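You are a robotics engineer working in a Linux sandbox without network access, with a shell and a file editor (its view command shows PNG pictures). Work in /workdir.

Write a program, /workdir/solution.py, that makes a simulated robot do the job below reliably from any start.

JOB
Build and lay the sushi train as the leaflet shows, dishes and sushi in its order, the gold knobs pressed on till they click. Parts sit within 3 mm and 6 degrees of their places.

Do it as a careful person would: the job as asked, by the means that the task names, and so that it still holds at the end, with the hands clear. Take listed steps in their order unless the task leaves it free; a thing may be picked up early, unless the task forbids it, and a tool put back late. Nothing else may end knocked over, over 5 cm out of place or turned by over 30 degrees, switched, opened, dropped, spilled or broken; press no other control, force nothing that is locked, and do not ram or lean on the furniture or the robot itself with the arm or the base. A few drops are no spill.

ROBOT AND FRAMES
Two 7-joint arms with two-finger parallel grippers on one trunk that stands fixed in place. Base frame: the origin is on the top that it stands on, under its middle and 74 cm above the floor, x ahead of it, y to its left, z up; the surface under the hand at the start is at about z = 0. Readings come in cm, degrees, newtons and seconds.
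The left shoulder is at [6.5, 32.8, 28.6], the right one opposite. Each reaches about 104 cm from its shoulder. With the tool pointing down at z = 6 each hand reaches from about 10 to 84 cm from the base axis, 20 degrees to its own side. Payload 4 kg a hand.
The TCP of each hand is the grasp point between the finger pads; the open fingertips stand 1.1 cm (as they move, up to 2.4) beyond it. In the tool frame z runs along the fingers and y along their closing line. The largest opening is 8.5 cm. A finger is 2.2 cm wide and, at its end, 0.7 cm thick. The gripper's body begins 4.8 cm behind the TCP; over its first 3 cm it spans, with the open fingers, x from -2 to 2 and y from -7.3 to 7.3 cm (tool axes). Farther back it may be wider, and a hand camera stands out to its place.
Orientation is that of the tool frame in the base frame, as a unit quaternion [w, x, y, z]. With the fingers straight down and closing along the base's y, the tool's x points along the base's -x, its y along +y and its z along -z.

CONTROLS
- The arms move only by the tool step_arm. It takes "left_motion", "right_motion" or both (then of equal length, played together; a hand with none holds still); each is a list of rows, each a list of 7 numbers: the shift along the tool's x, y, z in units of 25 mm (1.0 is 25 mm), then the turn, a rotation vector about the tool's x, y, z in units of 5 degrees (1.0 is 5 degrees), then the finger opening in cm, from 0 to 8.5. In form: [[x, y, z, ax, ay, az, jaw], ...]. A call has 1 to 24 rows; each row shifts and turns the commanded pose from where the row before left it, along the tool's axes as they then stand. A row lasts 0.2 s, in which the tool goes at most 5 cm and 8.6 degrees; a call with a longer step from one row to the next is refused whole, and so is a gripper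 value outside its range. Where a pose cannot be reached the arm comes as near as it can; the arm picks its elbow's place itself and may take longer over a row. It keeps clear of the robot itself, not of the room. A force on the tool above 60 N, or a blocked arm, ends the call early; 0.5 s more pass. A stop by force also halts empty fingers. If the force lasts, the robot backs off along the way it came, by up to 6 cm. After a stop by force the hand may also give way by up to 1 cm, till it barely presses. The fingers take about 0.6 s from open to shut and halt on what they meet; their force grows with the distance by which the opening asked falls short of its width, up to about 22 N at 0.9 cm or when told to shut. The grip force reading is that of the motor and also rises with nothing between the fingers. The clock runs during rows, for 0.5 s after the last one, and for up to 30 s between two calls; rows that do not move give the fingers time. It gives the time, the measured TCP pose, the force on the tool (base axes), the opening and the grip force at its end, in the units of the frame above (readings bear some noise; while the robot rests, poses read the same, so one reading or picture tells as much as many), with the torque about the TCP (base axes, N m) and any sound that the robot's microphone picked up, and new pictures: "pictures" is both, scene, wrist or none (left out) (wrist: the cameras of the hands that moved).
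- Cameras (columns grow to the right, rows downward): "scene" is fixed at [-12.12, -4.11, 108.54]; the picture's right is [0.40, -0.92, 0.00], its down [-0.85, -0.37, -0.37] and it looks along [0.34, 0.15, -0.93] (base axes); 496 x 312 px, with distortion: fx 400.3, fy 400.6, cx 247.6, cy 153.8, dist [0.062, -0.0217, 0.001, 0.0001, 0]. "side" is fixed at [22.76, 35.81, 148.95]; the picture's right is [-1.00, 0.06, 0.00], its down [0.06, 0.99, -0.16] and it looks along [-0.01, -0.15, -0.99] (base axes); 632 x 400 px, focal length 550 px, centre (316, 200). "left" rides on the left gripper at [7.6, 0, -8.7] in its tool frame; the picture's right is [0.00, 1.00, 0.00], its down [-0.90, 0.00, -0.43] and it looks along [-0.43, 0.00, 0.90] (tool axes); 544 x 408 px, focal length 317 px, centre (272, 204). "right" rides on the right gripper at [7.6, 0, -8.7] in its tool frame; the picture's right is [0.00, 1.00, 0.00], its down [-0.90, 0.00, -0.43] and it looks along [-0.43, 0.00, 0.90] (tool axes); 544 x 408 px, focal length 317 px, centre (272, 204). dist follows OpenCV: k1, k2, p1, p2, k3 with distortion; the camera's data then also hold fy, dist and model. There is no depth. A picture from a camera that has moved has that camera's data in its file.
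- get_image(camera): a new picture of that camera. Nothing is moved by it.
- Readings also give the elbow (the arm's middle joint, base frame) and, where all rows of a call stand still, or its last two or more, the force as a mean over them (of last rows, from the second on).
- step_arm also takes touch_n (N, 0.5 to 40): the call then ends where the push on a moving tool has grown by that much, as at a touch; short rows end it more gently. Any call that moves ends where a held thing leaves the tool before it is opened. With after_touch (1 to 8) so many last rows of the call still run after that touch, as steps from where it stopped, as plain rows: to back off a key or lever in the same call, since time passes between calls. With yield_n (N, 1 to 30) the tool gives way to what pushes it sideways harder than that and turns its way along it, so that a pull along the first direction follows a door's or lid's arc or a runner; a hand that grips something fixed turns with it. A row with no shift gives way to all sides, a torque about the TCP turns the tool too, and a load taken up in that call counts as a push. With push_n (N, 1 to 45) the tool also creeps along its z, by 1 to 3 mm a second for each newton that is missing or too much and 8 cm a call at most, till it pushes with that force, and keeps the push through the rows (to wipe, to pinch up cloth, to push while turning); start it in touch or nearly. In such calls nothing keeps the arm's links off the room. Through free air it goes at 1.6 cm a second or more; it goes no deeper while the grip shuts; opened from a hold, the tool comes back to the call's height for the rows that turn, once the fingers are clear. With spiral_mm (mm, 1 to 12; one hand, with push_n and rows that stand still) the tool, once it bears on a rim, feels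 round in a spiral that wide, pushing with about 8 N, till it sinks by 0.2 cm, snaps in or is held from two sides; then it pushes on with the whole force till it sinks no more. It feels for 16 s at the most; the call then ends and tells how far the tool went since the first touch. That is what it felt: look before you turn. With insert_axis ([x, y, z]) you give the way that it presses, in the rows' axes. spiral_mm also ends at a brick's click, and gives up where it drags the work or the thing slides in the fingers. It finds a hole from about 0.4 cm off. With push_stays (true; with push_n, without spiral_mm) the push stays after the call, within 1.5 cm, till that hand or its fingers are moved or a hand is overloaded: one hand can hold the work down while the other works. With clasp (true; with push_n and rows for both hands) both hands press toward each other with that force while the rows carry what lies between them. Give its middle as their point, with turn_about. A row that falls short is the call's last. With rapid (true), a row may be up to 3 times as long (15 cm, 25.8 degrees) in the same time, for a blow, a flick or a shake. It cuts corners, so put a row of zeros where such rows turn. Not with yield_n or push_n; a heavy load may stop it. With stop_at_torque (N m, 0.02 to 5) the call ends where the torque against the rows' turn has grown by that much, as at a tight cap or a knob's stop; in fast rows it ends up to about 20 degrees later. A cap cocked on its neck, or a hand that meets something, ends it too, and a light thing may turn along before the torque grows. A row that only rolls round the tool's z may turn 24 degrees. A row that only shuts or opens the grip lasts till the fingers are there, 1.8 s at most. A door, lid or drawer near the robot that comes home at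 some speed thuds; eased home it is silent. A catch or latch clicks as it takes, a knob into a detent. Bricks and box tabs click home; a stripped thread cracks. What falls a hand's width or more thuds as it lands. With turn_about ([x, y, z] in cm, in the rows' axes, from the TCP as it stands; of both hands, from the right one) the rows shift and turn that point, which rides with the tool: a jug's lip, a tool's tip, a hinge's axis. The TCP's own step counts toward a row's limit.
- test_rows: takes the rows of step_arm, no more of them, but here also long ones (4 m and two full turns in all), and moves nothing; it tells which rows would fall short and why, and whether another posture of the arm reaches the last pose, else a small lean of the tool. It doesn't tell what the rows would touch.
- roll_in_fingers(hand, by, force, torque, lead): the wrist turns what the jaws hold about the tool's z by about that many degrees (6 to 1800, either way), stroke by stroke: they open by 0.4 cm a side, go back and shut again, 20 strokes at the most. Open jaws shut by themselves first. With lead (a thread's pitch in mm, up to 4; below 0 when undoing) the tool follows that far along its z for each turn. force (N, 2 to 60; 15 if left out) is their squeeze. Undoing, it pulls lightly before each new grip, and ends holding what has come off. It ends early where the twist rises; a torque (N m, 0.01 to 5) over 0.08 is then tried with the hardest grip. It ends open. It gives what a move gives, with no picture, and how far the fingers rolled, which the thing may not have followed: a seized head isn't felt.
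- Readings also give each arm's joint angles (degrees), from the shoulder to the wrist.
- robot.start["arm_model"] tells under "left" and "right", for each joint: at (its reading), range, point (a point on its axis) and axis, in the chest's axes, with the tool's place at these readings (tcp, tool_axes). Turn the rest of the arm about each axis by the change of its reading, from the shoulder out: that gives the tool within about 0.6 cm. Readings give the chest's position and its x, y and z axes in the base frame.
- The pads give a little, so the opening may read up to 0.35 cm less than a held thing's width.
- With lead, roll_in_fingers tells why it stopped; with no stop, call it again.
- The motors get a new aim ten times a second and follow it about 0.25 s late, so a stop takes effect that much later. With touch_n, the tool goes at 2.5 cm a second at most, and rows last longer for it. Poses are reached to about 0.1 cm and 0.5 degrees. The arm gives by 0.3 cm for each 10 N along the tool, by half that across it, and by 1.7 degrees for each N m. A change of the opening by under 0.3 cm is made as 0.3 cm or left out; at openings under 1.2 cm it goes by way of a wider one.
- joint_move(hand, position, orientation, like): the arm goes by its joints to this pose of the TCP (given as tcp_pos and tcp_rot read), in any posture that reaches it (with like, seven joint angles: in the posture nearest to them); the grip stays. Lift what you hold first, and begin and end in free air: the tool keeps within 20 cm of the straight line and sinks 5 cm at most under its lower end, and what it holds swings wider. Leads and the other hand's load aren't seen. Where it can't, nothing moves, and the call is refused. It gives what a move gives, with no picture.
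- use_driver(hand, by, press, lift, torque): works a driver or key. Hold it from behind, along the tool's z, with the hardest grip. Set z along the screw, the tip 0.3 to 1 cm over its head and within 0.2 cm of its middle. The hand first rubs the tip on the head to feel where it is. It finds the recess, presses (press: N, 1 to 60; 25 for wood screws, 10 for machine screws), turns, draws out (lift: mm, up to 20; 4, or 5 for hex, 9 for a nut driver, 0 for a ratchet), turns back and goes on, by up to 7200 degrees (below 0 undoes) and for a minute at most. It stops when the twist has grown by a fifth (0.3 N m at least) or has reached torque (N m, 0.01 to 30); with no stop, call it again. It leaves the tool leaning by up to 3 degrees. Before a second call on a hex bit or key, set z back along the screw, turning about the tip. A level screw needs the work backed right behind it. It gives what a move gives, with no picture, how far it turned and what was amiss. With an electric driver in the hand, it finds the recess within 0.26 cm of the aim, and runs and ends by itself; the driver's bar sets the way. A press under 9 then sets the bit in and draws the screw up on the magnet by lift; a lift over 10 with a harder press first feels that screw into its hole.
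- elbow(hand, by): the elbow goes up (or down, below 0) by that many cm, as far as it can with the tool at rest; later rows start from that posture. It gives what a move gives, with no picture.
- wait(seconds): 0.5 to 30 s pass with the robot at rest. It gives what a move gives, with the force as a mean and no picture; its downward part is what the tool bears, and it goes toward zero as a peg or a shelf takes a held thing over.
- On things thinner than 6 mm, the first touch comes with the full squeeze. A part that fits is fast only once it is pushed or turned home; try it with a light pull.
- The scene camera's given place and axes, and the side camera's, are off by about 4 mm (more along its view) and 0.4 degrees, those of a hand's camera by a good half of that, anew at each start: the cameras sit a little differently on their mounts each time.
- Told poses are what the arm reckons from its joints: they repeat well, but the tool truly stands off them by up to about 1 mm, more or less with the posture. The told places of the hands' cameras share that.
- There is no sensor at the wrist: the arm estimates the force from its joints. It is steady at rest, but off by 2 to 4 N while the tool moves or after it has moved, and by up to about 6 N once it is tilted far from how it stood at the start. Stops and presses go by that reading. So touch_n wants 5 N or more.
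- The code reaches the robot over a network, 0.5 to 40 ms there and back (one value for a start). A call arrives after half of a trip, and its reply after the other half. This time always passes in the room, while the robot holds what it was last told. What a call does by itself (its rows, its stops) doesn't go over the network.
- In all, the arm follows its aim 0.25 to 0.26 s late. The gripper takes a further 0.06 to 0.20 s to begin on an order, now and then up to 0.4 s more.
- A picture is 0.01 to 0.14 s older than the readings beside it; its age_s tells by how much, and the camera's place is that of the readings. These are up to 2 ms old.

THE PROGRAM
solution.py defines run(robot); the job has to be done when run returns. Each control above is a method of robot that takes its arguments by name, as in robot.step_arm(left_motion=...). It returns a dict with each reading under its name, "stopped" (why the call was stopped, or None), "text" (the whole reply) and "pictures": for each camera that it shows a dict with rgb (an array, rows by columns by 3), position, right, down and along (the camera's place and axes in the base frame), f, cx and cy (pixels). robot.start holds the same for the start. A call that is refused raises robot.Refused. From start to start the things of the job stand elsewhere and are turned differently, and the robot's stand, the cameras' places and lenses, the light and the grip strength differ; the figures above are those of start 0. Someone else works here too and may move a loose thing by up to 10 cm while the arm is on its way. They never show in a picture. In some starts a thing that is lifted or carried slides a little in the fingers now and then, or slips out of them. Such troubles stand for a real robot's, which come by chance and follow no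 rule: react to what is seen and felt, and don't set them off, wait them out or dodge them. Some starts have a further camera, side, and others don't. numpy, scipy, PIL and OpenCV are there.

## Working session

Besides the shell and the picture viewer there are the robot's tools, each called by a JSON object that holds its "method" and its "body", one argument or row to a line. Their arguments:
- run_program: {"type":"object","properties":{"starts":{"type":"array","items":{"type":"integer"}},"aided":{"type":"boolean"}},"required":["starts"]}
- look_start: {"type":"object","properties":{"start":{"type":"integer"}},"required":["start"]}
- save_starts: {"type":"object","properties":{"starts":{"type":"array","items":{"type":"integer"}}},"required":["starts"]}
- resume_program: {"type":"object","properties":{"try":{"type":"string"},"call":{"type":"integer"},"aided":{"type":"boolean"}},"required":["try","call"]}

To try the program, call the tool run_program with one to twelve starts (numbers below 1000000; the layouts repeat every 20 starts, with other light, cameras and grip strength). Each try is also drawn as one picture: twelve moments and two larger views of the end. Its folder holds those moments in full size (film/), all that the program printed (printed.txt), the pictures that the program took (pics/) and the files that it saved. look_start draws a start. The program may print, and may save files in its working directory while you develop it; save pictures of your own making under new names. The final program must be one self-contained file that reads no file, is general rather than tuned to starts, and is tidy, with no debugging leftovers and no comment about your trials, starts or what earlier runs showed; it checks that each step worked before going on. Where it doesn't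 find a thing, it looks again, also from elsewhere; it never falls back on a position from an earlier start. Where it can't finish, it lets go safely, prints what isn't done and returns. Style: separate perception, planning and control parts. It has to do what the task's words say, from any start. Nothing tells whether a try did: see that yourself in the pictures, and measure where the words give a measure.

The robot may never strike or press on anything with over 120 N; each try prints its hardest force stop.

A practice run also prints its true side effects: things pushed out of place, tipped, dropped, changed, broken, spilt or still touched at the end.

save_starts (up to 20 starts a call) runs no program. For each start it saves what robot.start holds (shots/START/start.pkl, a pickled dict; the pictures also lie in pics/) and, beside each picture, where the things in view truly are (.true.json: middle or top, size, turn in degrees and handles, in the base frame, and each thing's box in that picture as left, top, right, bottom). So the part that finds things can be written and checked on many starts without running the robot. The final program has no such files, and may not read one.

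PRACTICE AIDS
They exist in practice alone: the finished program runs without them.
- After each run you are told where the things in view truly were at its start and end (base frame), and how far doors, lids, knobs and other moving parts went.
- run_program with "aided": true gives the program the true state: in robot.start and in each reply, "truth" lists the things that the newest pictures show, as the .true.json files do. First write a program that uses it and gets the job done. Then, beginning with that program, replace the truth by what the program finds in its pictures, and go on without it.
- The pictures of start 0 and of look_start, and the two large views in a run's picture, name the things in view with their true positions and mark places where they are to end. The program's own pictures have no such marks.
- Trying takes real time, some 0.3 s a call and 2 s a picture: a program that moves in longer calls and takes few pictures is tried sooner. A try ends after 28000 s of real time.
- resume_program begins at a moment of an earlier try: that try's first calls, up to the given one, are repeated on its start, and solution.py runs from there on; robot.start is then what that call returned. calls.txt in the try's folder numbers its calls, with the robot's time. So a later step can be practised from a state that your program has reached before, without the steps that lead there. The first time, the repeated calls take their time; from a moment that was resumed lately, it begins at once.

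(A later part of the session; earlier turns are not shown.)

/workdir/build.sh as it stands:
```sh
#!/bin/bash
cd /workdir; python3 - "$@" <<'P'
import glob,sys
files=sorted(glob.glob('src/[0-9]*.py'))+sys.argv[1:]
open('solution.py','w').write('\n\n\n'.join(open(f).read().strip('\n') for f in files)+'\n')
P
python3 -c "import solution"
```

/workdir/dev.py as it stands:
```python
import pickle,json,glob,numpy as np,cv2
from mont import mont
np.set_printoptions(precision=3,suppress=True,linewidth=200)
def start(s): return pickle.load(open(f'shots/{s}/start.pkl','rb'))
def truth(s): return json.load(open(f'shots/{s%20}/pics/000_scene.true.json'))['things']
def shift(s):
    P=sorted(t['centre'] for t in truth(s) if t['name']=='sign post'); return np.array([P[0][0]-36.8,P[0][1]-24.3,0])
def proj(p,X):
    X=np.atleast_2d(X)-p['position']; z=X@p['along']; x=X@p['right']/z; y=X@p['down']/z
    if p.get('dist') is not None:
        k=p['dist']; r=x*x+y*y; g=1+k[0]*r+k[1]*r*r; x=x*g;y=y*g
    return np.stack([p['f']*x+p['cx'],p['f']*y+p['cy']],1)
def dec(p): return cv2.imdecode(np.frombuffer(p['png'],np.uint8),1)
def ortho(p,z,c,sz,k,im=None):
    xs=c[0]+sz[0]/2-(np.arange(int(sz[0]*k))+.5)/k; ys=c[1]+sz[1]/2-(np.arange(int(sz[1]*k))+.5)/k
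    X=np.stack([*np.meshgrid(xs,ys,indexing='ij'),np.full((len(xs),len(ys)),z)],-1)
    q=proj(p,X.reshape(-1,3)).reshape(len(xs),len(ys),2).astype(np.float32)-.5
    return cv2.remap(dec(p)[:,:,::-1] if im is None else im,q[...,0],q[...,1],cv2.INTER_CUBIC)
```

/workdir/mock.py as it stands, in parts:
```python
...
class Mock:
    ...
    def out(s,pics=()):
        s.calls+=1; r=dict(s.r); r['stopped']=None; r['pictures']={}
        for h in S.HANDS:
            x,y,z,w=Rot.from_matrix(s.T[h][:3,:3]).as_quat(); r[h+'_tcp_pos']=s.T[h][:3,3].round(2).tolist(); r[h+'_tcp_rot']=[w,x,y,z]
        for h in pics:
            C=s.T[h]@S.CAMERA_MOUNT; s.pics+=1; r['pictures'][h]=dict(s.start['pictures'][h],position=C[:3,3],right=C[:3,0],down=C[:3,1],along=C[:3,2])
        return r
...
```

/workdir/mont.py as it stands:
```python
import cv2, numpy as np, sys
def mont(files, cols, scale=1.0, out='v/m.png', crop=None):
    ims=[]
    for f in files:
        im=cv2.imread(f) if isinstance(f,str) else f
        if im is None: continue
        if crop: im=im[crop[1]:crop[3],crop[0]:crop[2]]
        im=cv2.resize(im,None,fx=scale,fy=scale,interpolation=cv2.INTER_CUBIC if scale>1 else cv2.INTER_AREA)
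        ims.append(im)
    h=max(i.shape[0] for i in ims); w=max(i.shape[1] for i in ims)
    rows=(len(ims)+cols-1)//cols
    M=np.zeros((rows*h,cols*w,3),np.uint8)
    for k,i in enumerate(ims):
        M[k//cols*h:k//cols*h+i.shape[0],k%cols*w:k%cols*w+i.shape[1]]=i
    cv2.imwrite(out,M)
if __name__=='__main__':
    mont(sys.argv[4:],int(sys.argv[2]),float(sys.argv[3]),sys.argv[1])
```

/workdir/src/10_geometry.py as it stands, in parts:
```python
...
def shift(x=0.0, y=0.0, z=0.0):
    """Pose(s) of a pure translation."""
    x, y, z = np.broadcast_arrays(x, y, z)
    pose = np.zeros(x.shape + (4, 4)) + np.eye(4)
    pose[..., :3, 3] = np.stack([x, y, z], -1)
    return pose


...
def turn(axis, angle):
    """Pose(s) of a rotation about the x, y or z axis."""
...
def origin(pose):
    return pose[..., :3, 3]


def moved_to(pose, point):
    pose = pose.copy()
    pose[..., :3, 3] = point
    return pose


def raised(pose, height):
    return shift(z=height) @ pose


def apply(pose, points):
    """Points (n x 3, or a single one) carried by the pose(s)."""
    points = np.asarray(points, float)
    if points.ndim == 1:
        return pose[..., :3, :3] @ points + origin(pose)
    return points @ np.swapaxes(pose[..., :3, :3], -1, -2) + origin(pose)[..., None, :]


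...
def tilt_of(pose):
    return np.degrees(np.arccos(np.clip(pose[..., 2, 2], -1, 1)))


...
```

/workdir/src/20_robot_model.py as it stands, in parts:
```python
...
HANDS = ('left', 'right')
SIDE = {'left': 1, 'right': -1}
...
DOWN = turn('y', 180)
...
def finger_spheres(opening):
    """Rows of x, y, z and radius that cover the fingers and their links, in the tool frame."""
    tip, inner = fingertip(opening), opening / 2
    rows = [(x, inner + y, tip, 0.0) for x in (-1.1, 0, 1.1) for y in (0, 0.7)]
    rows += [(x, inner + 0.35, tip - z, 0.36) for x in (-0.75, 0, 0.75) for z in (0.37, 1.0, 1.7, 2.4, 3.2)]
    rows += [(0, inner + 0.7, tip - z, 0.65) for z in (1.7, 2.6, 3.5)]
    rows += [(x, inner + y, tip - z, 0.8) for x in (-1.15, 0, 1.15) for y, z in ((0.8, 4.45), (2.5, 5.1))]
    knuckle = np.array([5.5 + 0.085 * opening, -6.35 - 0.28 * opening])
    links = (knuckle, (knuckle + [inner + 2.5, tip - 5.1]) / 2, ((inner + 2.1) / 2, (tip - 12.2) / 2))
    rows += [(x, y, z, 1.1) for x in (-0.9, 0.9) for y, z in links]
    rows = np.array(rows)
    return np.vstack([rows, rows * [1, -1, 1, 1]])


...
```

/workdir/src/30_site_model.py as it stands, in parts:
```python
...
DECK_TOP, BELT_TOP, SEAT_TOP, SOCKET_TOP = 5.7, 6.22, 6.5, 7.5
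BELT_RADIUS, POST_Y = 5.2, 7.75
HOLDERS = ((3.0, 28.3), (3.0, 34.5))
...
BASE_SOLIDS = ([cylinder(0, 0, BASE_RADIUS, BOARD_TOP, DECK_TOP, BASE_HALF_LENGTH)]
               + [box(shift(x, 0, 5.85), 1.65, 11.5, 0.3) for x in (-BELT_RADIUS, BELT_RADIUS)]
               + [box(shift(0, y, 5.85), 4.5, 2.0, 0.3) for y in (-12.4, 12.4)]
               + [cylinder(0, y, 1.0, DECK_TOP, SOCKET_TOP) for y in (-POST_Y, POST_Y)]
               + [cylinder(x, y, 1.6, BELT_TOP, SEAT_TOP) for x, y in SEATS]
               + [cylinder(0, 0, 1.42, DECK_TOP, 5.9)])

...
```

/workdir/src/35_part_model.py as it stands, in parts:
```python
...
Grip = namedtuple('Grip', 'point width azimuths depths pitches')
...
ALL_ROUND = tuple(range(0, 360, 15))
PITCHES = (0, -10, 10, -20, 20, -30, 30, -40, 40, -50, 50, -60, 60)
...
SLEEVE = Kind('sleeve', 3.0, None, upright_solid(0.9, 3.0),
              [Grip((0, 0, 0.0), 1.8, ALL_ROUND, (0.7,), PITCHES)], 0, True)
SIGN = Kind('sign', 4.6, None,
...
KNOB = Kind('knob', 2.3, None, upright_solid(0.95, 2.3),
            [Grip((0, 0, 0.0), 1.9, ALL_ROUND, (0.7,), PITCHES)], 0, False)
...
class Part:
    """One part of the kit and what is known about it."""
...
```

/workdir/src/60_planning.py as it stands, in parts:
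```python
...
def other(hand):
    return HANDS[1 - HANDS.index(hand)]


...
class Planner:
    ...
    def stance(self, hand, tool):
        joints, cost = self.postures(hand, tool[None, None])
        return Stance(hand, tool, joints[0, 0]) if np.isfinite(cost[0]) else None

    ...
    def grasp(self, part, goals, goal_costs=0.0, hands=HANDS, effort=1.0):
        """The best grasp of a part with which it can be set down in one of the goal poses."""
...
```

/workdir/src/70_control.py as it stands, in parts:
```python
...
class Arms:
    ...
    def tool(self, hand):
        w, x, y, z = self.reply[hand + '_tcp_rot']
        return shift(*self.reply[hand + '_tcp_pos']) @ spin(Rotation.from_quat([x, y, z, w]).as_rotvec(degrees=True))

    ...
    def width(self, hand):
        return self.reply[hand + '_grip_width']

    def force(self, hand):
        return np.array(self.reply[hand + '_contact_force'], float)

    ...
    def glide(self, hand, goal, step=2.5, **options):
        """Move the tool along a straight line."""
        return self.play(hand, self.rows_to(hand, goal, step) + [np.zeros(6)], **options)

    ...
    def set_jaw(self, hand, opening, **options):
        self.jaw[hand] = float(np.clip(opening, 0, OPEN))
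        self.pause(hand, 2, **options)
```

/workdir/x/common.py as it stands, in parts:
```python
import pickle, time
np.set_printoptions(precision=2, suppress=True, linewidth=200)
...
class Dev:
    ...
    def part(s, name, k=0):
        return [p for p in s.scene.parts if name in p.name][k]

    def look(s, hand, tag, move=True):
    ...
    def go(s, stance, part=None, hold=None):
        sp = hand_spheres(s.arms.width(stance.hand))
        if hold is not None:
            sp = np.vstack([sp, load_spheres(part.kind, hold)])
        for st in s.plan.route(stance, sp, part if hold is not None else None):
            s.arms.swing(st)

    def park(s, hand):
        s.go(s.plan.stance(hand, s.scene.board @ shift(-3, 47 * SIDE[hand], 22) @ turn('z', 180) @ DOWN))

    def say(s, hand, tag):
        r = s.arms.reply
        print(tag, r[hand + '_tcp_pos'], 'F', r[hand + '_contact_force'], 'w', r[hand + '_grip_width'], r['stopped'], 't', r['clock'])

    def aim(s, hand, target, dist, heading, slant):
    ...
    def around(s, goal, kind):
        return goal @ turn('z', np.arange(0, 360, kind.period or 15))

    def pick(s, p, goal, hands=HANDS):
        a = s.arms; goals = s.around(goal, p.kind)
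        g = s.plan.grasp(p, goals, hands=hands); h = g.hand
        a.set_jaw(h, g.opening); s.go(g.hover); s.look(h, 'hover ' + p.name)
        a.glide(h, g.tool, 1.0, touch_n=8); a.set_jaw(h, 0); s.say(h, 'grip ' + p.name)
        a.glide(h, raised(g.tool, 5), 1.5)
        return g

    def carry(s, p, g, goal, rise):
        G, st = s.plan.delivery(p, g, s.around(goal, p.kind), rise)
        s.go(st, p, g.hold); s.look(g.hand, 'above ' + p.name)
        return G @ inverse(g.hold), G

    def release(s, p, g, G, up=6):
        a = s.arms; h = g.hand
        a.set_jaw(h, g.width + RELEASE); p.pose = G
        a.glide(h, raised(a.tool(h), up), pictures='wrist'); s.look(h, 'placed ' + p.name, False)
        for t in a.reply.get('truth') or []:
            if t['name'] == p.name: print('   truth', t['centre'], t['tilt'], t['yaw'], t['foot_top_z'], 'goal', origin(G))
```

View /workdir/v/m.png

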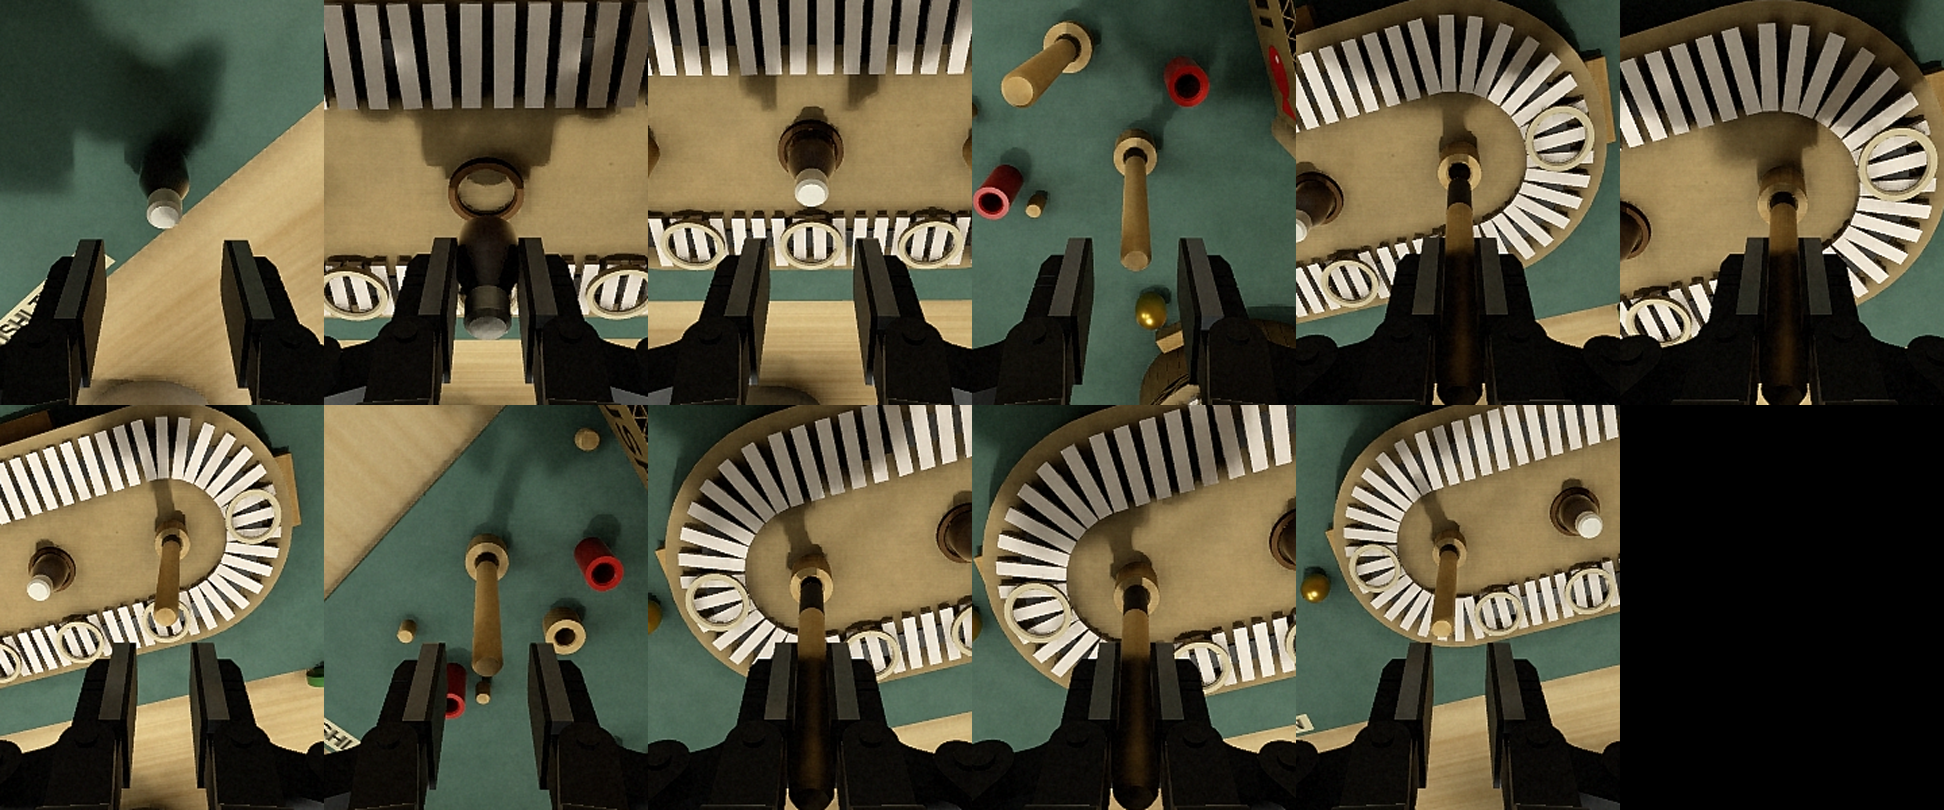

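```bash
cd /workdir && python3 - <<'EOF'
s=open('src/20_robot_model.py').read()
s=s.replace('''    links = (knuckle, (knuckle + [inner + 2.5, tip - 5.1]) / 2, ((inner + 2.1) / 2, (tip - 12.2) / 2))
    rows += [(x, y, z, 1.1) for x in (-0.9, 0.9) for y, z in links]
''','''    rows += [(x, y, z, 1.1) for x in (-0.9, 0.9) for y, z in (knuckle, (knuckle + [inner + 2.5, tip - 5.1]) / 2)]
    rows += [(x, (inner + 2.6) / 2, (tip - 12.2) / 2, 0.7) for x in (-1.3, 0, 1.3)]
''')
open('src/20_robot_model.py','w').write(s)
s=open('src/30_site_model.py').read()
s=s.replace("5.2, 7.75","5.2, 7.8").replace("5.85), 1.65, 11.5, 0.3)","5.95), 1.65, 11.5, 0.28)").replace("5.85), 4.5, 2.0, 0.3)","5.95), 4.5, 2.0, 0.28)").replace("DECK_TOP, 5.9)","DECK_TOP, 6.1)")
open('src/30_site_model.py','w').write(s)
s=open('src/35_part_model.py').read()
s=s.replace("[Grip((0, 0, 0.0), 1.8, ALL_ROUND, (0.7,), PITCHES)], 0, True)","[Grip((0, 0, 0.8), 1.8, ALL_ROUND, (0.6,), PITCHES)], 0, True)")
open('src/35_part_model.py','w').write(s)
EOF
cat > x/e3.py <<'EOF'
def resume(robot):
    truth = json.load(open('/workdir/shots/1/pics/000_scene.true.json'))['things']
    d = Dev(robot, (33.8, -4), truth); sc = d.scene
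    sc.base = shift(33.8, -4.0, 0) @ turn('z', -0.45)
    sc.parts += [Part('knob', KNOB, shift(x, y, 2.85)) for x, y in ((47.3, 17.0), (32.5, 14.7))]
    d.part('flask').pose = sc.base @ shift(0, 0, 7.5)
    for k, y in ((1, -1), (0, 1)): d.part('sign post', k).pose = sc.base @ shift(0, y * 7.8, 11.1)
    for h in HANDS: d.arms.jaw[h] = min(8.5, d.arms.width(h))
    return d


def probe(d, h, T, z0, z1, offsets):
    a = d.arms
    for dx, dy, da in offsets:
        U = shift(dx, dy, 0) @ T @ turn('z', da)
        a.glide(h, raised(U, z0)); e = origin(a.tool(h)) - origin(U); a.glide(h, raised(U, z1), 0.15, touch_n=5)
        print('  probe', dx, dy, da, 'err', e[:2], 'dz', round(a.tool(h)[2, 3] - T[2, 3], 2), a.force(h), 'STOP' if a.reply['stopped'] else 'in')
        a.glide(h, raised(U, z0))


def run(robot):
    d = resume(robot); a = d.arms; sc = d.scene; h = 'left'
    d.aim('right', apply(sc.base, [0, -7.8, 16]), 18, 90, 80); d.look('right', 'side post')
    for k, y in ((1, -1), (0, 1)):
        p = d.part('sleeve', k); goal = sc.base @ shift(0, y * 7.8, 9.3)
        g = d.pick(p, goal, (h,)); T, G = d.carry(p, g, goal, 9.5); print('tilt', 180 - tilt_of(T))
        if k: probe(d, h, T, 7.6, 6.4, [(0.1, 0, 0), (0.2, 0, 0), (-0.1, 0, 0), (-0.2, 0, 0), (0, .2, 0), (0, -.2, 0), (0, .3, 0)]); d.look('right', 'side sleeve')
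        a.glide(h, raised(T, 7.6)); a.glide(h, raised(T, 0), 0.4, touch_n=6); d.say(h, 'down'); print('   dz', a.tool(h)[2, 3] - T[2, 3])
        d.release(p, g, raised(G, -0.3), 9)
    p = d.part('sushi sign'); goal = sc.base @ shift(0, 0, 12.8) @ turn('z', 90)
    g = d.pick(p, goal, (h,)); T, G = d.carry(p, g, goal, 7.5); print('tilt', 180 - tilt_of(T)); d.look('right', 'side sign')
    probe(d, h, T, 6.4, 5.2, [(0.1, 0, 0), (0.2, 0, 0), (-0.1, 0, 0), (-0.2, 0, 0), (0, .2, 0), (0, -.2, 0), (0, 0, 1), (0, 0, -1)])
    a.glide(h, raised(T, 6.4), pictures='wrist'); d.look(h, 'near sign', False); a.glide(h, raised(T, -0.3), 0.35, touch_n=6); d.say(h, 'down'); print('   dz', a.tool(h)[2, 3] - T[2, 3])
    d.release(p, g, G, 6)
    for k in (0, 1):
        p = d.part('knob', k); g = d.plan.grasp(p, d.around(sc.base @ shift(0, 7.8, 17), KNOB), hands=(h,)); a.set_jaw(h, 4); d.go(g.hover); d.look(h, 'hover knob')
EOF
sed -i 's/^import pickle, time/import json, pickle, time/' x/common.py; ./build.sh x/common.py x/e3.py && python3 mock.py 1 | grep -v probe; tail -1 runs/008_start1/calls.txt
```

```text
52 121.3 s step_arm
Traceback (most recent call last):
  File "/workdir/mock.py", line 36, in <module>
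    m=Mock(int(sys.argv[1])); os.makedirs('/tmp/mock',exist_ok=True); os.chdir('/tmp/mock'); t=time.time(); S.run(m); print('calls',m.calls,'pics',m.pics,'clock',m.r['clock'],'cpu',time.time()-t)
                                                                                                            ~~~~~^^^
  File "/workdir/solution.py", line 965, in run
    g = d.pick(p, goal, (h,)); T, G = d.carry(p, g, goal, 9.5); print('tilt', 180 - tilt_of(T))
  File "/workdir/solution.py", line 921, in pick
    g = s.plan.grasp(p, goals, hands=hands); h = g.hand
  File "/workdir/solution.py", line 724, in grasp
    poses = [part.pose] + [part.pose @ turn('y', 180)] * (kind.flips and tilt_of(part.pose) > 45)
                          ~~~~~~~~~~~~~~~~~~~~~~~~~~~~~^~~~~~~~~~~~~~~~~~~~~~~~~~~~~~~~~~~~~~~~~~
TypeError: can't multiply sequence by non-int of type 'numpy.bool'
```

```bash
cd /workdir && sed -i "s/poses = \[part.pose\] + .*/poses = [part.pose, part.pose @ turn('y', 180)] if kind.flips and tilt_of(part.pose) > 45 else [part.pose]/" src/60_planning.py; ./build.sh x/common.py x/e3.py && python3 mock.py 1 | grep -v probe
```

```text
grip red post sleeve [29.81, 25.71, 5.73] F [0.0, 0.0, 0.0] w 0.0 None t 21.41209821916515
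tilt 19.99999999999997
down [33.75, -11.17, 11.83] F [0.0, 0.0, 0.0] w 0.0 None t 68.4505174844076
   dz 0.0015877097927923245
   truth [40.8, 26.5, 3.2] 0 -115.0 [1.7, 4.7] goal [ 33.74 -11.8    9.  ]
   truth [29.6, 26.3, 3.2] 0 -25.0 [1.7, 4.7] goal [ 33.74 -11.8    9.  ]
grip red post sleeve [40.8, 26.5, 5.84] F [0.0, 0.0, 0.0] w 0.0 None t 77.84118082236232
tilt 0.0
down [33.86, 3.8, 11.94] F [0.0, 0.0, 0.0] w 0.0 None t 89.07218379661973
   dz 0.0006620590873005483
   truth [40.8, 26.5, 3.2] 0 -115.0 [1.7, 4.7] goal [33.86  3.8   9.  ]
   truth [29.6, 26.3, 3.2] 0 -25.0 [1.7, 4.7] goal [33.86  3.8   9.  ]
grip slip-on sushi sign [45.5, 29.0, 5.74] F [0.0, 0.0, 0.0] w 0.0 None t 99.49478796154698
tilt 0.0
down [33.8, -4.0, 14.25] F [0.0, 0.0, 0.0] w 0.0 None t 145.78893940418394
   dz -0.2965206864675949
   truth [45.5, 29.0, 4.0] 0 82.0 [1.7, 6.3] goal [33.8 -4.  12.8]
calls 98 pics 15 clock 157.78504045678739 cpu 1.625596523284912
```

{"method": "resume_program", "body": {
  "try": "008_start1",
  "call": 52,
  "aided": true
}}

```text
start 1: the program ran to its end; ended at 277 s after 97 calls; force stops 0; side effects: none; picture: runs/009_start1/film.png
truly, at the start (base frame, cm): mini soy flask middle [21.4, 15.2, 3.5], turned 28.0 degrees; sign post middle [36.8, 30.5, 7.1], turned -90.0 degrees; red post sleeve middle [40.8, 26.5, 3.2], turned -115.0 degrees; sign post middle [36.8, 24.3, 7.1], turned -90.0 degrees; red post sleeve middle [29.6, 26.3, 3.2], turned -25.0 degrees; slip-on sushi sign middle [45.5, 29.0, 4.0], turned 82.0 degrees; red footed dish middle [46.1, -35.2, 2.4], turned 52.0 degrees; egg nigiri middle [43.8, -28.8, 2.5], turned 42.0 degrees; blue footed dish middle [21.1, -29.8, 2.4], turned -14.0 degrees; carrot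 nigiri middle [28.7, -26.3, 2.5], turned -110.0 degrees; white footed dish middle [45.2, -7.4, 2.4], turned 113.0 degrees; seaweed roll middle [43.6, -40.8, 2.5], turned 165.0 degrees; green footed dish middle [18.1, -21.0, 1.7], turned 16.0 degrees; beetroot nigiri middle [44.5, -21.3, 2.5], turned -87.0 degrees; black footed dish middle [19.2, -44.3, 1.1], turned -27.0 degrees; cucumber nigiri middle [37.2, -44.7, 0.8], turned 136.0 degrees
truly, at the end (base frame, cm): mini soy flask middle [33.9, -4.0, 7.5], turned 77.0 degrees; sign post middle [33.9, 3.8, 11.1], turned -140.0 degrees; red post sleeve middle [33.9, 3.8, 9.0], turned -146.0 degrees; sign post middle [33.8, -11.8, 11.1], turned -155.0 degrees; red post sleeve middle [33.8, -11.8, 9.0], turned 126.0 degrees; slip-on sushi sign middle [33.8, -4.0, 12.8], turned 89.0 degrees; egg nigiri middle [43.8, -28.8, 2.5], turned 42.0 degrees; blue footed dish middle [21.1, -29.8, 2.4], turned -14.0 degrees; carrot nigiri middle [28.7, -26.3, 2.5], turned -110.0 degrees; white footed dish middle [45.2, -7.4, 2.4], turned 113.0 degrees; green footed dish middle [18.0, -21.0, 1.6], turned 19.0 degrees; beetroot nigiri middle [44.5, -21.3, 2.5], turned -87.0 degrees; black footed dish middle [19.2, -44.3, 1.1], turned -27.0 degrees; cucumber nigiri middle [37.2, -44.7, 0.8], turned 136.0 degrees; gold post knob middle [32.4, 14.7, 2.8], turned 165.0 degrees; gold post knob middle [47.3, 17.0, 2.8], turned -53.0 degrees
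grip red post sleeve [29.8, 25.74, 5.73] F [1.0, -0.1, -1.4] w 1.76 None t 136.5
tilt 19.99999999999997
  probe 0.1 0 0 err [-0.03 -0.06] dz 6.39 [ 1.3 -0.4  1.4] in
  probe 0.2 0 0 err [ 0.03 -0.03] dz 6.44 [ 1.7 -1.3  0.1] in
  probe -0.1 0 0 err [-0.02  0.01] dz 6.4 [ 1.4 -1.7  0.2] in
  probe -0.2 0 0 err [ 0.04 -0.04] dz 6.38 [ 2.  -1.1 -0.4] in
  probe 0 0.2 0 err [0.07 0.01] dz 6.43 [ 1.7 -0.5 -0.2] in
  probe 0 -0.2 0 err [-0.  -0.1] dz 6.36 [ 0.1 -0.7 -0.2] in
  probe 0 0.3 0 err [-0.02  0.  ] dz 6.4 [ 1.  -0.1  0.3] in
down [33.78, -11.1, 11.91] F [1.5, -0.8, 1.1] w 1.71 None t 184.5
   dz 0.0815877097927924
   truth [40.8, 26.5, 3.2] 0 -115.0 [1.7, 4.7] goal [ 33.74 -11.8    9.  ]
   truth [33.8, -11.8, 9.0] 0 125.0 [7.5, 10.5] goal [ 33.74 -11.8    9.  ]
grip red post sleeve [40.84, 26.49, 5.93] F [1.3, 0.0, 0.6] w 1.76 None t 195.6
tilt 0.0
down [33.84, 3.84, 11.99] F [1.8, 1.1, -0.2] w 1.76 None t 206.6
   dz 0.05066205908730126
   truth [33.9, 3.9, 9.0] 0 -146.0 [7.5, 10.5] goal [33.86  3.8   9.  ]
   truth [33.8, -11.8, 9.0] 0 125.0 [7.5, 10.5] goal [33.86  3.8   9.  ]
grip slip-on sushi sign [45.48, 29.02, 5.81] F [1.1, -0.5, 1.0] w 0.48 None t 218.2
tilt 0.0
  probe 0.1 0 0 err [-0.08  0.01] dz 5.22 [1.4 1.  1. ] in
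  probe 0.2 0 0 err [ 0.01 -0.03] dz 5.25 [ 1.4 -0.3  0.4] in
  probe -0.1 0 0 err [-0.04  0.02] dz 5.18 [ 1.4 -0.2  0.2] in
  probe -0.2 0 0 err [-0.03 -0.07] dz 5.9 [1.5 0.  0.6] STOP
  probe 0 0.2 0 err [ 0.   -0.03] dz 5.25 [ 1.1 -1.6 -0.6] in
  probe 0 -0.2 0 err [-0.06 -0.05] dz 6.07 [0.5 0.5 1.5] STOP
  probe 0 0 1 err [0. 0.] dz 5.47 [1.2 0.1 0.5] STOP
  probe 0 0 -1 err [ 0.01 -0.05] dz 6.01 [ 0.2  1.2 -0.7] STOP
down [33.79, -3.98, 14.54] F [1.4, -0.2, 0.4] w 0.48 stopped in row 21 (left hand): the force on the tool changed by as much as was asked; the commanded pose now lies on the row's line, as far along as the tool got t 263.7
   dz -0.006520686467595738
   truth [33.8, -4.0, 12.8] 0 89.0 [10.5, 15.1] goal [33.8 -4.  12.8]
```

```bash
cd /workdir && python3 -c "
from dev import *
L=pickle.load(open('runs/009_start1/log.pkl','rb'))
print([p['tag'] for p in L]); print([t for t in L[-1]['truth'] if 'knob' in t['name']])
mont([dec(p)[20:380,112:432,::-1] for p in L],5,1.2,'v/m.png')
"
```

```text
['side post', 'hover red post sleeve', 'above red post sleeve', 'side sleeve', 'placed red post sleeve', 'hover red post sleeve', 'above red post sleeve', 'placed red post sleeve', 'hover slip-on sushi sign', 'above slip-on sushi sign', 'side sign', 'near sign', 'placed slip-on sushi sign', 'hover knob', 'hover knob']
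[]
```

View /workdir/v/m.png

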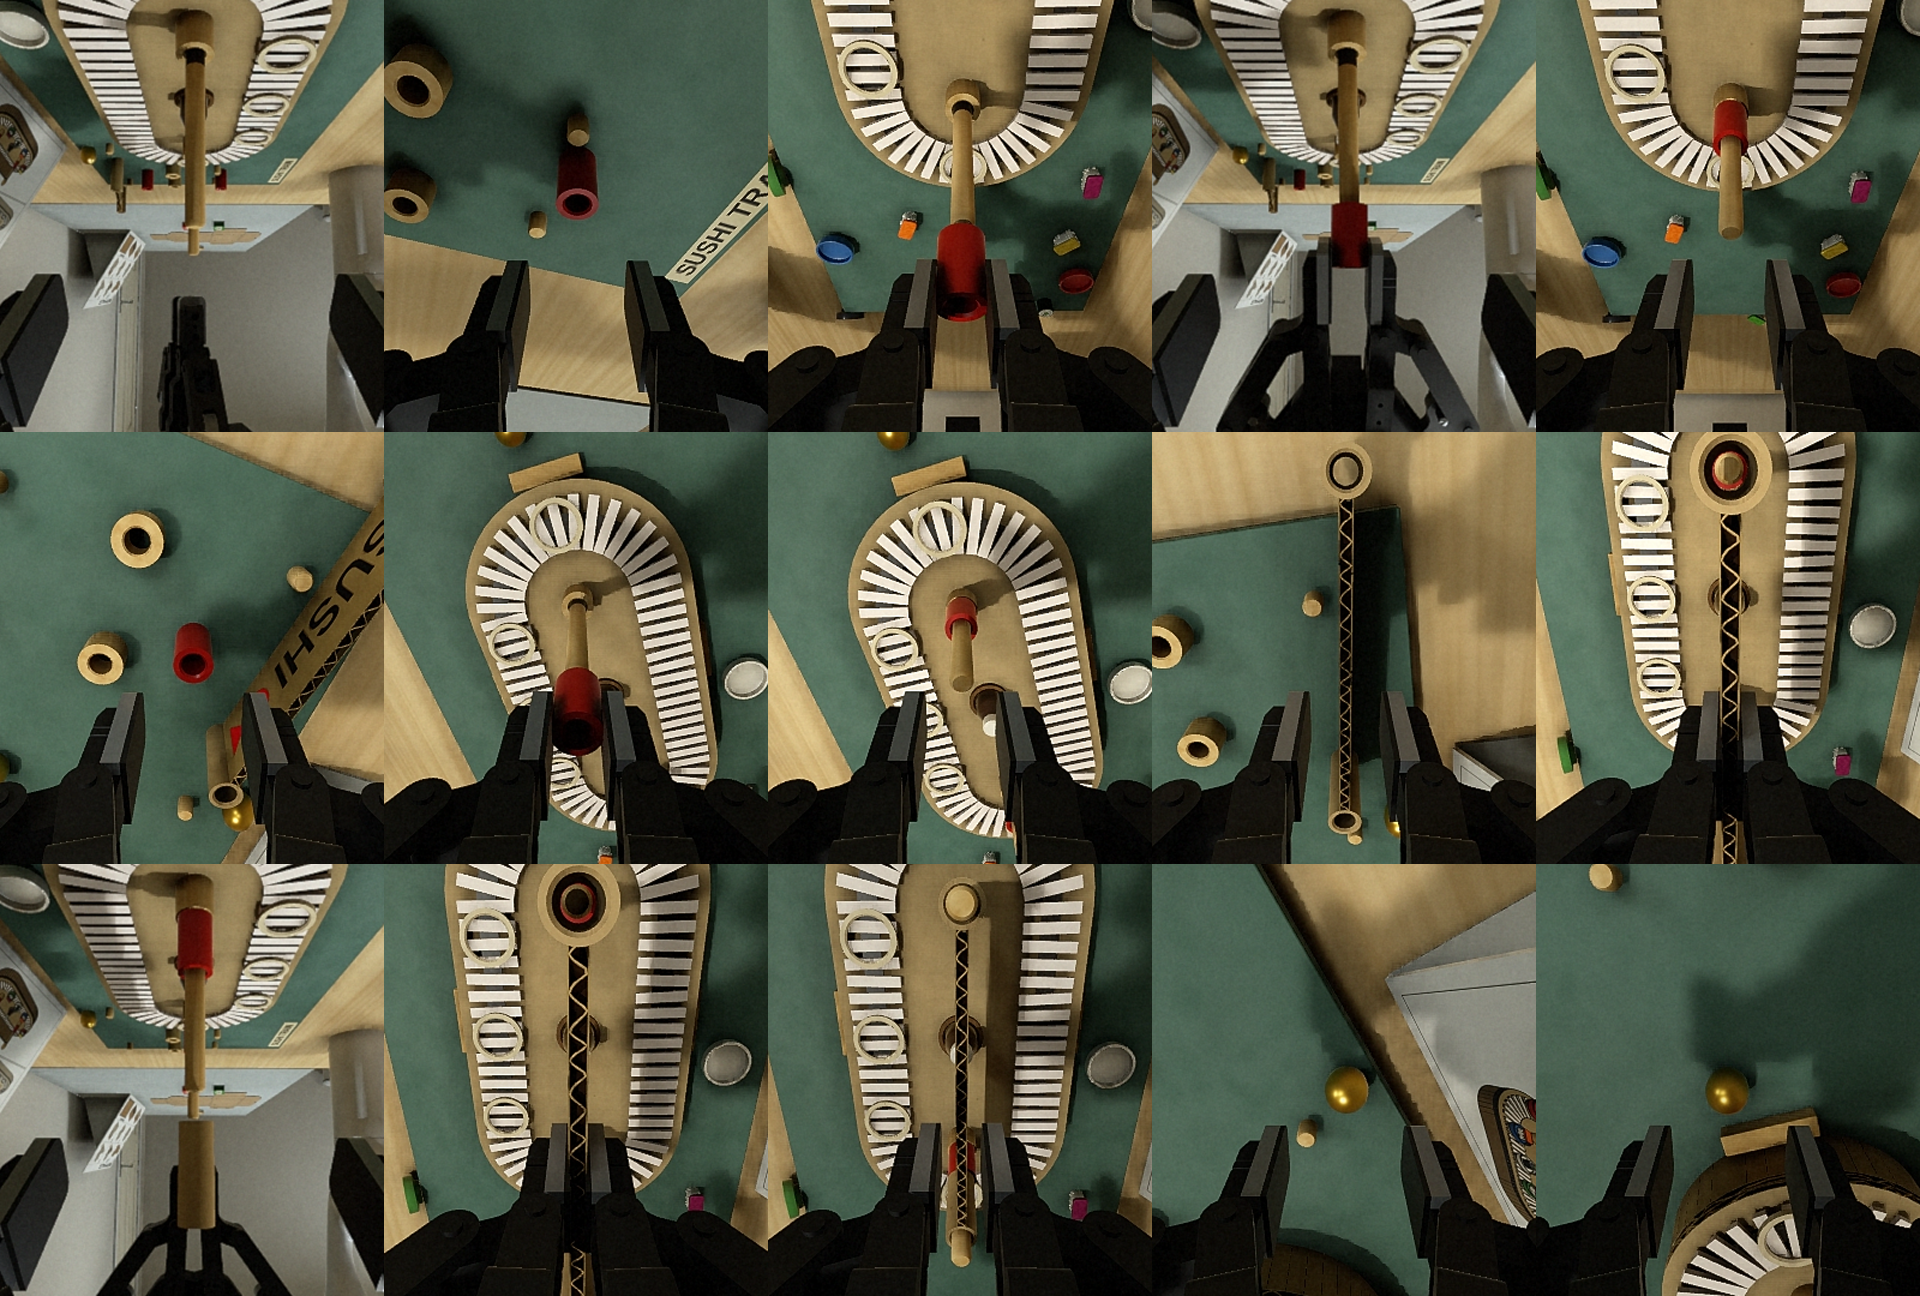

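```bash
cd /workdir
python3 - <<'EOF'
s=open('/workdir/x/e3.py').read()
s=s[:s.index('def run')].replace("(32.5, 14.7)","(32.4, 14.7)").replace("2.85","2.8")
s+='''def present(d, p, g):
    h = g.hand; o = other(h); s = SIDE[h]; a = d.arms
    c = np.array([24, 8 * s, 24.])
    d.go(d.plan.stance(h, moved_to(turn('z', 180) @ DOWN, c)), p, g.hold)
    c = apply(a.tool(h) @ g.hold, [0, 0, 0])
    if d.aim(o, c - [0, 0, 1], 15.5, -90 * s, 88): d.look(o, 'side ' + p.name)
    a.glide(h, moved_to(turn('x', -35 * s) @ a.tool(h), origin(a.tool(h)) + [0, 2 * s, 0])); d.look(o, 'under ' + p.name)
    a.glide(o, shift(0, -8 * s, 0) @ a.tool(o)); d.park(o)


def run(robot):
    d = resume(robot); a = d.arms; sc = d.scene; h = 'left'
    p = d.part('knob', 1); goal = sc.base @ shift(0, 7.8, 16.5 + 1.1)
    g = d.pick(p, goal, (h,)); present(d, p, g); T, G = d.carry(p, g, goal, 1.5)
    probe(d, h, T, 0.4, -1.6, [(0, 0, 0), (0.15, 0, 0), (0, 0.25, 0)])
    a.glide(h, raised(T, 0.4)); a.glide(h, raised(T, -2.6), 0.15, touch_n=14); d.say(h, 'press'); print('   dz', a.tool(h)[2, 3] - T[2, 3], list(a.reply), a.reply['text'][-300:])
    for f in (22, 30):
        a.glide(h, raised(a.tool(h), -1.5), 0.15, touch_n=f); d.say(h, 'press'); print('   dz', a.tool(h)[2, 3] - T[2, 3], a.reply['text'][-200:])
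    d.look(h, 'pressed'); d.release(p, g, raised(G, -1), 4); d.park(h)
    h = 'right'
    p = d.part('white'); goal = sc.base @ shift(-5.2, 0, 6.22 + 0.65)
    g = d.pick(p, goal, (h,)); present(d, p, g); T, G = d.carry(p, g, goal, 2)
    probe(d, h, T, 0.6, -0.4, [(0, 0, 0), (0.12, 0, 0), (-0.12, 0, 0), (0, 0.12, 0), (0, -0.12, 0), (0, -.25, 0)])
    a.glide(h, raised(T, 0.6)); a.glide(h, raised(T, -0.4), 0.15, touch_n=5); d.release(p, g, G, 5)
    p = d.part('roll'); goal = sc.base @ shift(-5.2, 0, 6.22 + 0.55 + .75)
    g = d.pick(p, goal, (h,)); present(d, p, g); T, G = d.carry(p, g, goal, 2)
    a.glide(h, raised(T, 0.6)); a.glide(h, raised(T, -0.4), 0.15, touch_n=5); print('   dz', a.tool(h)[2, 3] - T[2, 3]); d.release(p, g, G, 5)
    p = d.part('carrot'); goal = sc.base @ shift(-5.2, -6, 6.22 + .8) @ turn('z', 90)
    g = d.pick(p, goal, (h,)); present(d, p, g); T, G = d.carry(p, g, goal, 2)
    a.glide(h, raised(T, 0.05)); d.release(p, g, G, 5)
'''
open('/workdir/x/e4.py','w').write(s)
s=open('/workdir/x/common.py').read()
s=s.replace("r['stopped'], 't'","str(r['stopped'])[:60], 't'").replace("if t['name'] == p.name:","if p.name in t['name']:")
open('/workdir/x/common.py','w').write(s)
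EOF
./build.sh x/common.py x/e4.py && sed -i "s/r\['stopped'\]=None;/r['stopped']=None; r['text']='';/" mock.py && python3 mock.py 1 | grep -v probe | cut -c1-200
```

```text
grip knob [32.4, 14.7, 4.53] F [0.0, 0.0, 0.0] w 0.0 None t 10.02541395905024
no stance right [24.    8.   21.26] -90 88
press [33.87, 3.8, 16.73] F [0.0, 0.0, 0.0] w 0.0 None t 54.89108694032556
   dz -2.606070083253865 ['stopped', 'text', 'clock', 'left_tcp_pos', 'left_tcp_rot', 'left_contact_force', 'left_torque', 'left_grip_width', 'left_gripper_force', 'left_joint angles', 'left_elbow', '
press [33.87, 3.8, 15.23] F [0.0, 0.0, 0.0] w 0.0 None t 57.59108694032556
   dz -4.106070083253865 
press [33.87, 3.8, 13.73] F [0.0, 0.0, 0.0] w 0.0 None t 60.29108694032556
   dz -5.606070083253865 
grip white footed dish [45.2, -7.4, 4.51] F [0.0, 0.0, 0.0] w 0.0 None t 75.89883390421622
no stance left [24.   -8.   20.89] 90 88
   truth [45.2, -7.4, 2.4] 0 113.0 [1.7, 3.0] goal [28.6  -3.96  6.87]
Traceback (most recent call last):
  File "/workdir/mock.py", line 36, in <module>
    m=Mock(int(sys.argv[1])); os.makedirs('/tmp/mock',exist_ok=True); os.chdir('/tmp/mock'); t=time.time(); S.run(m); print('calls',m.calls,'pics',m.pics,'clock',m.r['clock'],'cpu',time.time()-t)
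                                                                                                            ~~~~~^^^
  File "/workdir/solution.py", line 985, in run
    g = d.pick(p, goal, (h,)); present(d, p, g); T, G = d.carry(p, g, goal, 2)
  File "/workdir/solution.py", line 921, in pick
    g = s.plan.grasp(p, goals, hands=hands); h = g.hand
  File "/workdir/solution.py", line 745, in grasp
    raise Setback(f'no way to grasp the {part.name}')
solution.Setback: no way to grasp the seaweed roll
```

```bash
cd /workdir && sed -i 's/15.5, -90 \* s, 88/15.5, 90 * s, 88/; s/6.22 + 0.55 + .75/6.22 + 0.65 + .75/' x/e4.py && ./build.sh x/common.py x/e4.py && python3 mock.py 1 | grep -v probe | cut -c1-120
```

```text
grip knob [32.4, 14.7, 4.53] F [0.0, 0.0, 0.0] w 0.0 None t 10.02541395905024
no stance right [24.    8.   21.26] 90 88
press [33.87, 3.8, 16.73] F [0.0, 0.0, 0.0] w 0.0 None t 54.89108694032556
   dz -2.606070083253865 ['stopped', 'text', 'clock', 'left_tcp_pos', 'left_tcp_rot', 'left_contact_force', 'left_torque
press [33.87, 3.8, 15.23] F [0.0, 0.0, 0.0] w 0.0 None t 57.59108694032556
   dz -4.106070083253865 
press [33.87, 3.8, 13.73] F [0.0, 0.0, 0.0] w 0.0 None t 60.29108694032556
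   dz -5.606070083253865 
grip white footed dish [45.2, -7.4, 4.51] F [0.0, 0.0, 0.0] w 0.0 None t 75.89883390421622
no stance left [24.   -8.   20.89] -90 88
   truth [45.2, -7.4, 2.4] 0 113.0 [1.7, 3.0] goal [28.6  -3.96  6.87]
grip seaweed roll [43.6, -40.8, 5.04] F [0.0, 0.0, 0.0] w 0.0 None t 126.84099019016388
no stance left [24.   -8.   20.46] -90 88
   dz -0.39933794091269625
   truth [43.6, -40.8, 2.5] 0 165.0 [1.7, 3.2] goal [28.6  -3.96  7.62]
grip carrot nigiri [29.04, -26.43, 5.03] F [0.0, 0.0, 0.0] w 0.0 None t 155.01432244625005
no stance left [24.09 -8.   20.44] -90 88
   truth [28.7, -26.3, 2.5] 0 -110.0 [1.7, 3.3] goal [28.55 -9.96  7.02]
calls 104 pics 17 clock 173.31801358892906 cpu 1.5937821865081787
```

```bash
cd /workdir && sed -i 's/np.array(\[24, 8 \* s, 24.\])/np.array([34, -4 + 18 * s, 23.5])/' x/e4.py && ./build.sh x/common.py x/e4.py && python3 mock.py 1 | grep -v probe | cut -c1-120 | grep -i "no \|calls"
```

```text
no clear route for the right hand
no clear route for the left hand
no clear route for the left hand
no clear route for the left hand
calls 106 pics 17 clock 174.11184160677226 cpu 2.554642677307129
```

```bash
cd /workdir && sed -i 's/15.5, 90 \* s, 88/20, 90 * s, 88/' x/e4.py && ./build.sh x/common.py x/e4.py && python3 mock.py 1 | grep -v probe | cut -c1-120 | grep -i "no \|calls"
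```

```text
no clear route for the right hand
calls 112 pics 20 clock 202.11199642866146 cpu 2.4608306884765625
```

```bash
cd /workdir && sed -i 's/np.array(\[34, -4 + 18 \* s, 23.5\])/np.array([34, -4 + 18 * s, 23.5 + 4 * (s > 0)])/' x/e4.py && ./build.sh x/common.py x/e4.py && python3 mock.py 1 | grep -v probe | cut -c1-120 | grep -i "no \|calls"
```

```text
no clear route for the right hand
calls 112 pics 20 clock 202.21328793664162 cpu 2.215440273284912
```

```bash
cd /workdir && sed -i "s/moved_to(turn('z', 180) @ DOWN, c)/moved_to(turn('z', -90 * s) @ DOWN, c)/; s/23.5 + 4 \* (s > 0)/23.5/; s/20, 90 \* s, 88/18, 90 * s, 88/" x/e4.py && ./build.sh x/common.py x/e4.py && python3 mock.py 1 | grep -v probe | cut -c1-120 | grep -i "no \|calls"
```

```text
calls 114 pics 21 clock 222.78716339374506 cpu 1.870431900024414
```

{"method": "resume_program", "body": {
  "try": "008_start1",
  "call": 52,
  "aided": true
}}

```text
start 1: the program ran to its end; ended at 353 s after 113 calls; force stops 0; side effects: train seaweed broken; picture: runs/010_start1/film.png
truly, at the start (base frame, cm): mini soy flask middle [21.4, 15.2, 3.5], turned 28.0 degrees; sign post middle [36.8, 30.5, 7.1], turned -90.0 degrees; red post sleeve middle [40.8, 26.5, 3.2], turned -115.0 degrees; sign post middle [36.8, 24.3, 7.1], turned -90.0 degrees; red post sleeve middle [29.6, 26.3, 3.2], turned -25.0 degrees; slip-on sushi sign middle [45.5, 29.0, 4.0], turned 82.0 degrees; red footed dish middle [46.1, -35.2, 2.4], turned 52.0 degrees; egg nigiri middle [43.8, -28.8, 2.5], turned 42.0 degrees; blue footed dish middle [21.1, -29.8, 2.4], turned -14.0 degrees; carrot nigiri middle [28.7, -26.3, 2.5], turned -110.0 degrees; white footed dish middle [45.2, -7.4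, 2.4], turned 113.0 degrees; seaweed roll middle [43.6, -40.8, 2.5], turned 165.0 degrees; green footed dish middle [18.1, -21.0, 1.7], turned 16.0 degrees; beetroot nigiri middle [44.5, -21.3, 2.5], turned -87.0 degrees; black footed dish middle [19.2, -44.3, 1.1], turned -27.0 degrees; cucumber nigiri middle [37.2, -44.7, 0.8], turned 136.0 degrees
truly, at the end (base frame, cm): mini soy flask middle [33.8, -4.0, 7.5], turned 77.0 degrees; sign post middle [33.8, 3.8, 11.1], turned -148.0 degrees; red post sleeve middle [40.8, 26.5, 3.2], turned -115.0 degrees; sign post middle [33.8, -11.8, 11.1], turned -160.0 degrees; red post sleeve middle [29.6, 26.3, 3.2], turned -25.0 degrees; slip-on sushi sign middle [45.5, 29.0, 4.0], turned 82.0 degrees; red footed dish middle [46.1, -35.2, 2.4], turned 52.0 degrees; egg nigiri middle [43.8, -28.8, 2.5], turned 42.0 degrees; blue footed dish middle [21.1, -29.8, 2.4], turned -14.0 degrees; carrot nigiri middle [28.5, -10.0, 7.0], turned 90.0 degrees; white footed dish middle [28.6, -3.9, 6.9], turned 89.0 degrees; seaweed roll middle [28.5, -3.9, 7.8], turned 165.0 degrees; green footed dish middle [18.0, -21.0, 1.7], turned 18.0 degrees; beetroot nigiri middle [44.5, -21.3, 2.5], turned -87.0 degrees; black footed dish middle [19.2, -44.3, 1.1], turned -27.0 degrees; cucumber nigiri middle [37.2, -44.7, 0.8], turned 136.0 degrees
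.7, -1.1, -0.4] w 1.96 stopped in row 20 (left hand): the force on the tool changed t 178.3
   dz -1.6260700832538646 ['stopped', 'text', 'clock', 'left_tcp_pos', 'left_tcp_rot', 'left_contact_force', 'left_torque', 'left_grip_width', 'left_gripper_force', 'left_joint angles', 'left_elbow', 'right_tcp_pos', 'right_tcp_rot', 'right_contact_force', 'right_torque', 'right_grip_width', 'right_gripper_force', 'right_joint angles', 'right_elbow', "left joints allow a turn about the tool's z of", 'chest position', 'chest axes', 'truth', 'pictures', 'arm_model', 'left_mean force', 'right_mean force', "right joints allow a turn about the tool's z of", 'stopped in row 14 (left hand)', 'stopped in row 15 (left hand)', 'heard', 'stopped in row 20 (left hand)'] ol's z of: [260.0, -230.0]
chest position: [-0.0, 0.01, 28.58]
chest axes: [[1.0, 0.0, 0.0], [0.0, 1.0, 0.0], [0.0, 0.0, 1.0]]
heard: snap
stopped in row 20 (left hand): the force on the tool changed by as much as was asked; the commanded pose now lies on the row's line, as far along as the tool got
press [34.09, 3.53, 17.07] F [2.1, 0.1, 15.1] w 1.96 None t 181.0
   dz -2.266070083253865 t_elbow: [9.41, -36.0, 70.41]
left joints allow a turn about the tool's z of: [260.0, -230.0]
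chest position: [-0.0, 0.01, 28.58]
chest axes: [[1.0, 0.0, 0.0002], [0.0, 1.0, 0.0], [-0.0002, 0.0, 1.0]]
press [34.1, 3.61, 15.57] F [1.1, 0.3, 16.0] w 1.93 None t 183.8
   dz -3.766070083253865 t_elbow: [9.41, -36.0, 70.41]
left joints allow a turn about the tool's z of: [260.0, -220.0]
chest position: [-0.0, 0.01, 28.58]
chest axes: [[1.0, 0.0, 0.0002], [0.0, 1.0, 0.0], [-0.0002, 0.0, 1.0]]
grip white footed dish [45.19, -7.43, 4.47] F [0.8, 1.9, 0.6] w 3.56 None t 202.6
  probe 0 0 0 err [-0.1   0.02] dz -0.04 [-0.4  1.   0.7] STOP
  probe 0.12 0 0 err [-0.02 -0.05] dz -0.04 [-0.3  0.7  1.9] STOP
  probe -0.12 0 0 err [ 0.1  -0.04] dz 0.02 [0.2 0.9 0.2] STOP
  probe 0 0.12 0 err [-0. -0.] dz -0.03 [0.1 1.3 1.8] STOP
  probe 0 -0.12 0 err [-0.06  0.08] dz 0.02 [-0.3  1.5  1. ] STOP
  probe 0 -0.25 0 err [0.05 0.07] dz -0.05 [0.3 2.4 0.8] STOP
   truth [28.7, -3.9, 6.9] 0 89.0 [6.2, 7.5] goal [28.6  -3.96  6.87]
grip seaweed roll [43.55, -40.78, 5.06] F [-1.0, 0.4, 1.4] w 0.81 None t 270.4
   dz 0.1906620590873036
   truth [28.5, -3.9, 7.8] 0 165.0 [7.0, 8.5] goal [28.6  -3.96  7.62]
grip carrot nigiri [29.05, -26.43, 5.05] F [-0.1, 1.4, 0.9] w 2.24 None t 315.0
   truth [28.5, -10.0, 7.0] 0 90.0 [6.2, 7.8] goal [28.55 -9.96  7.02]
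```

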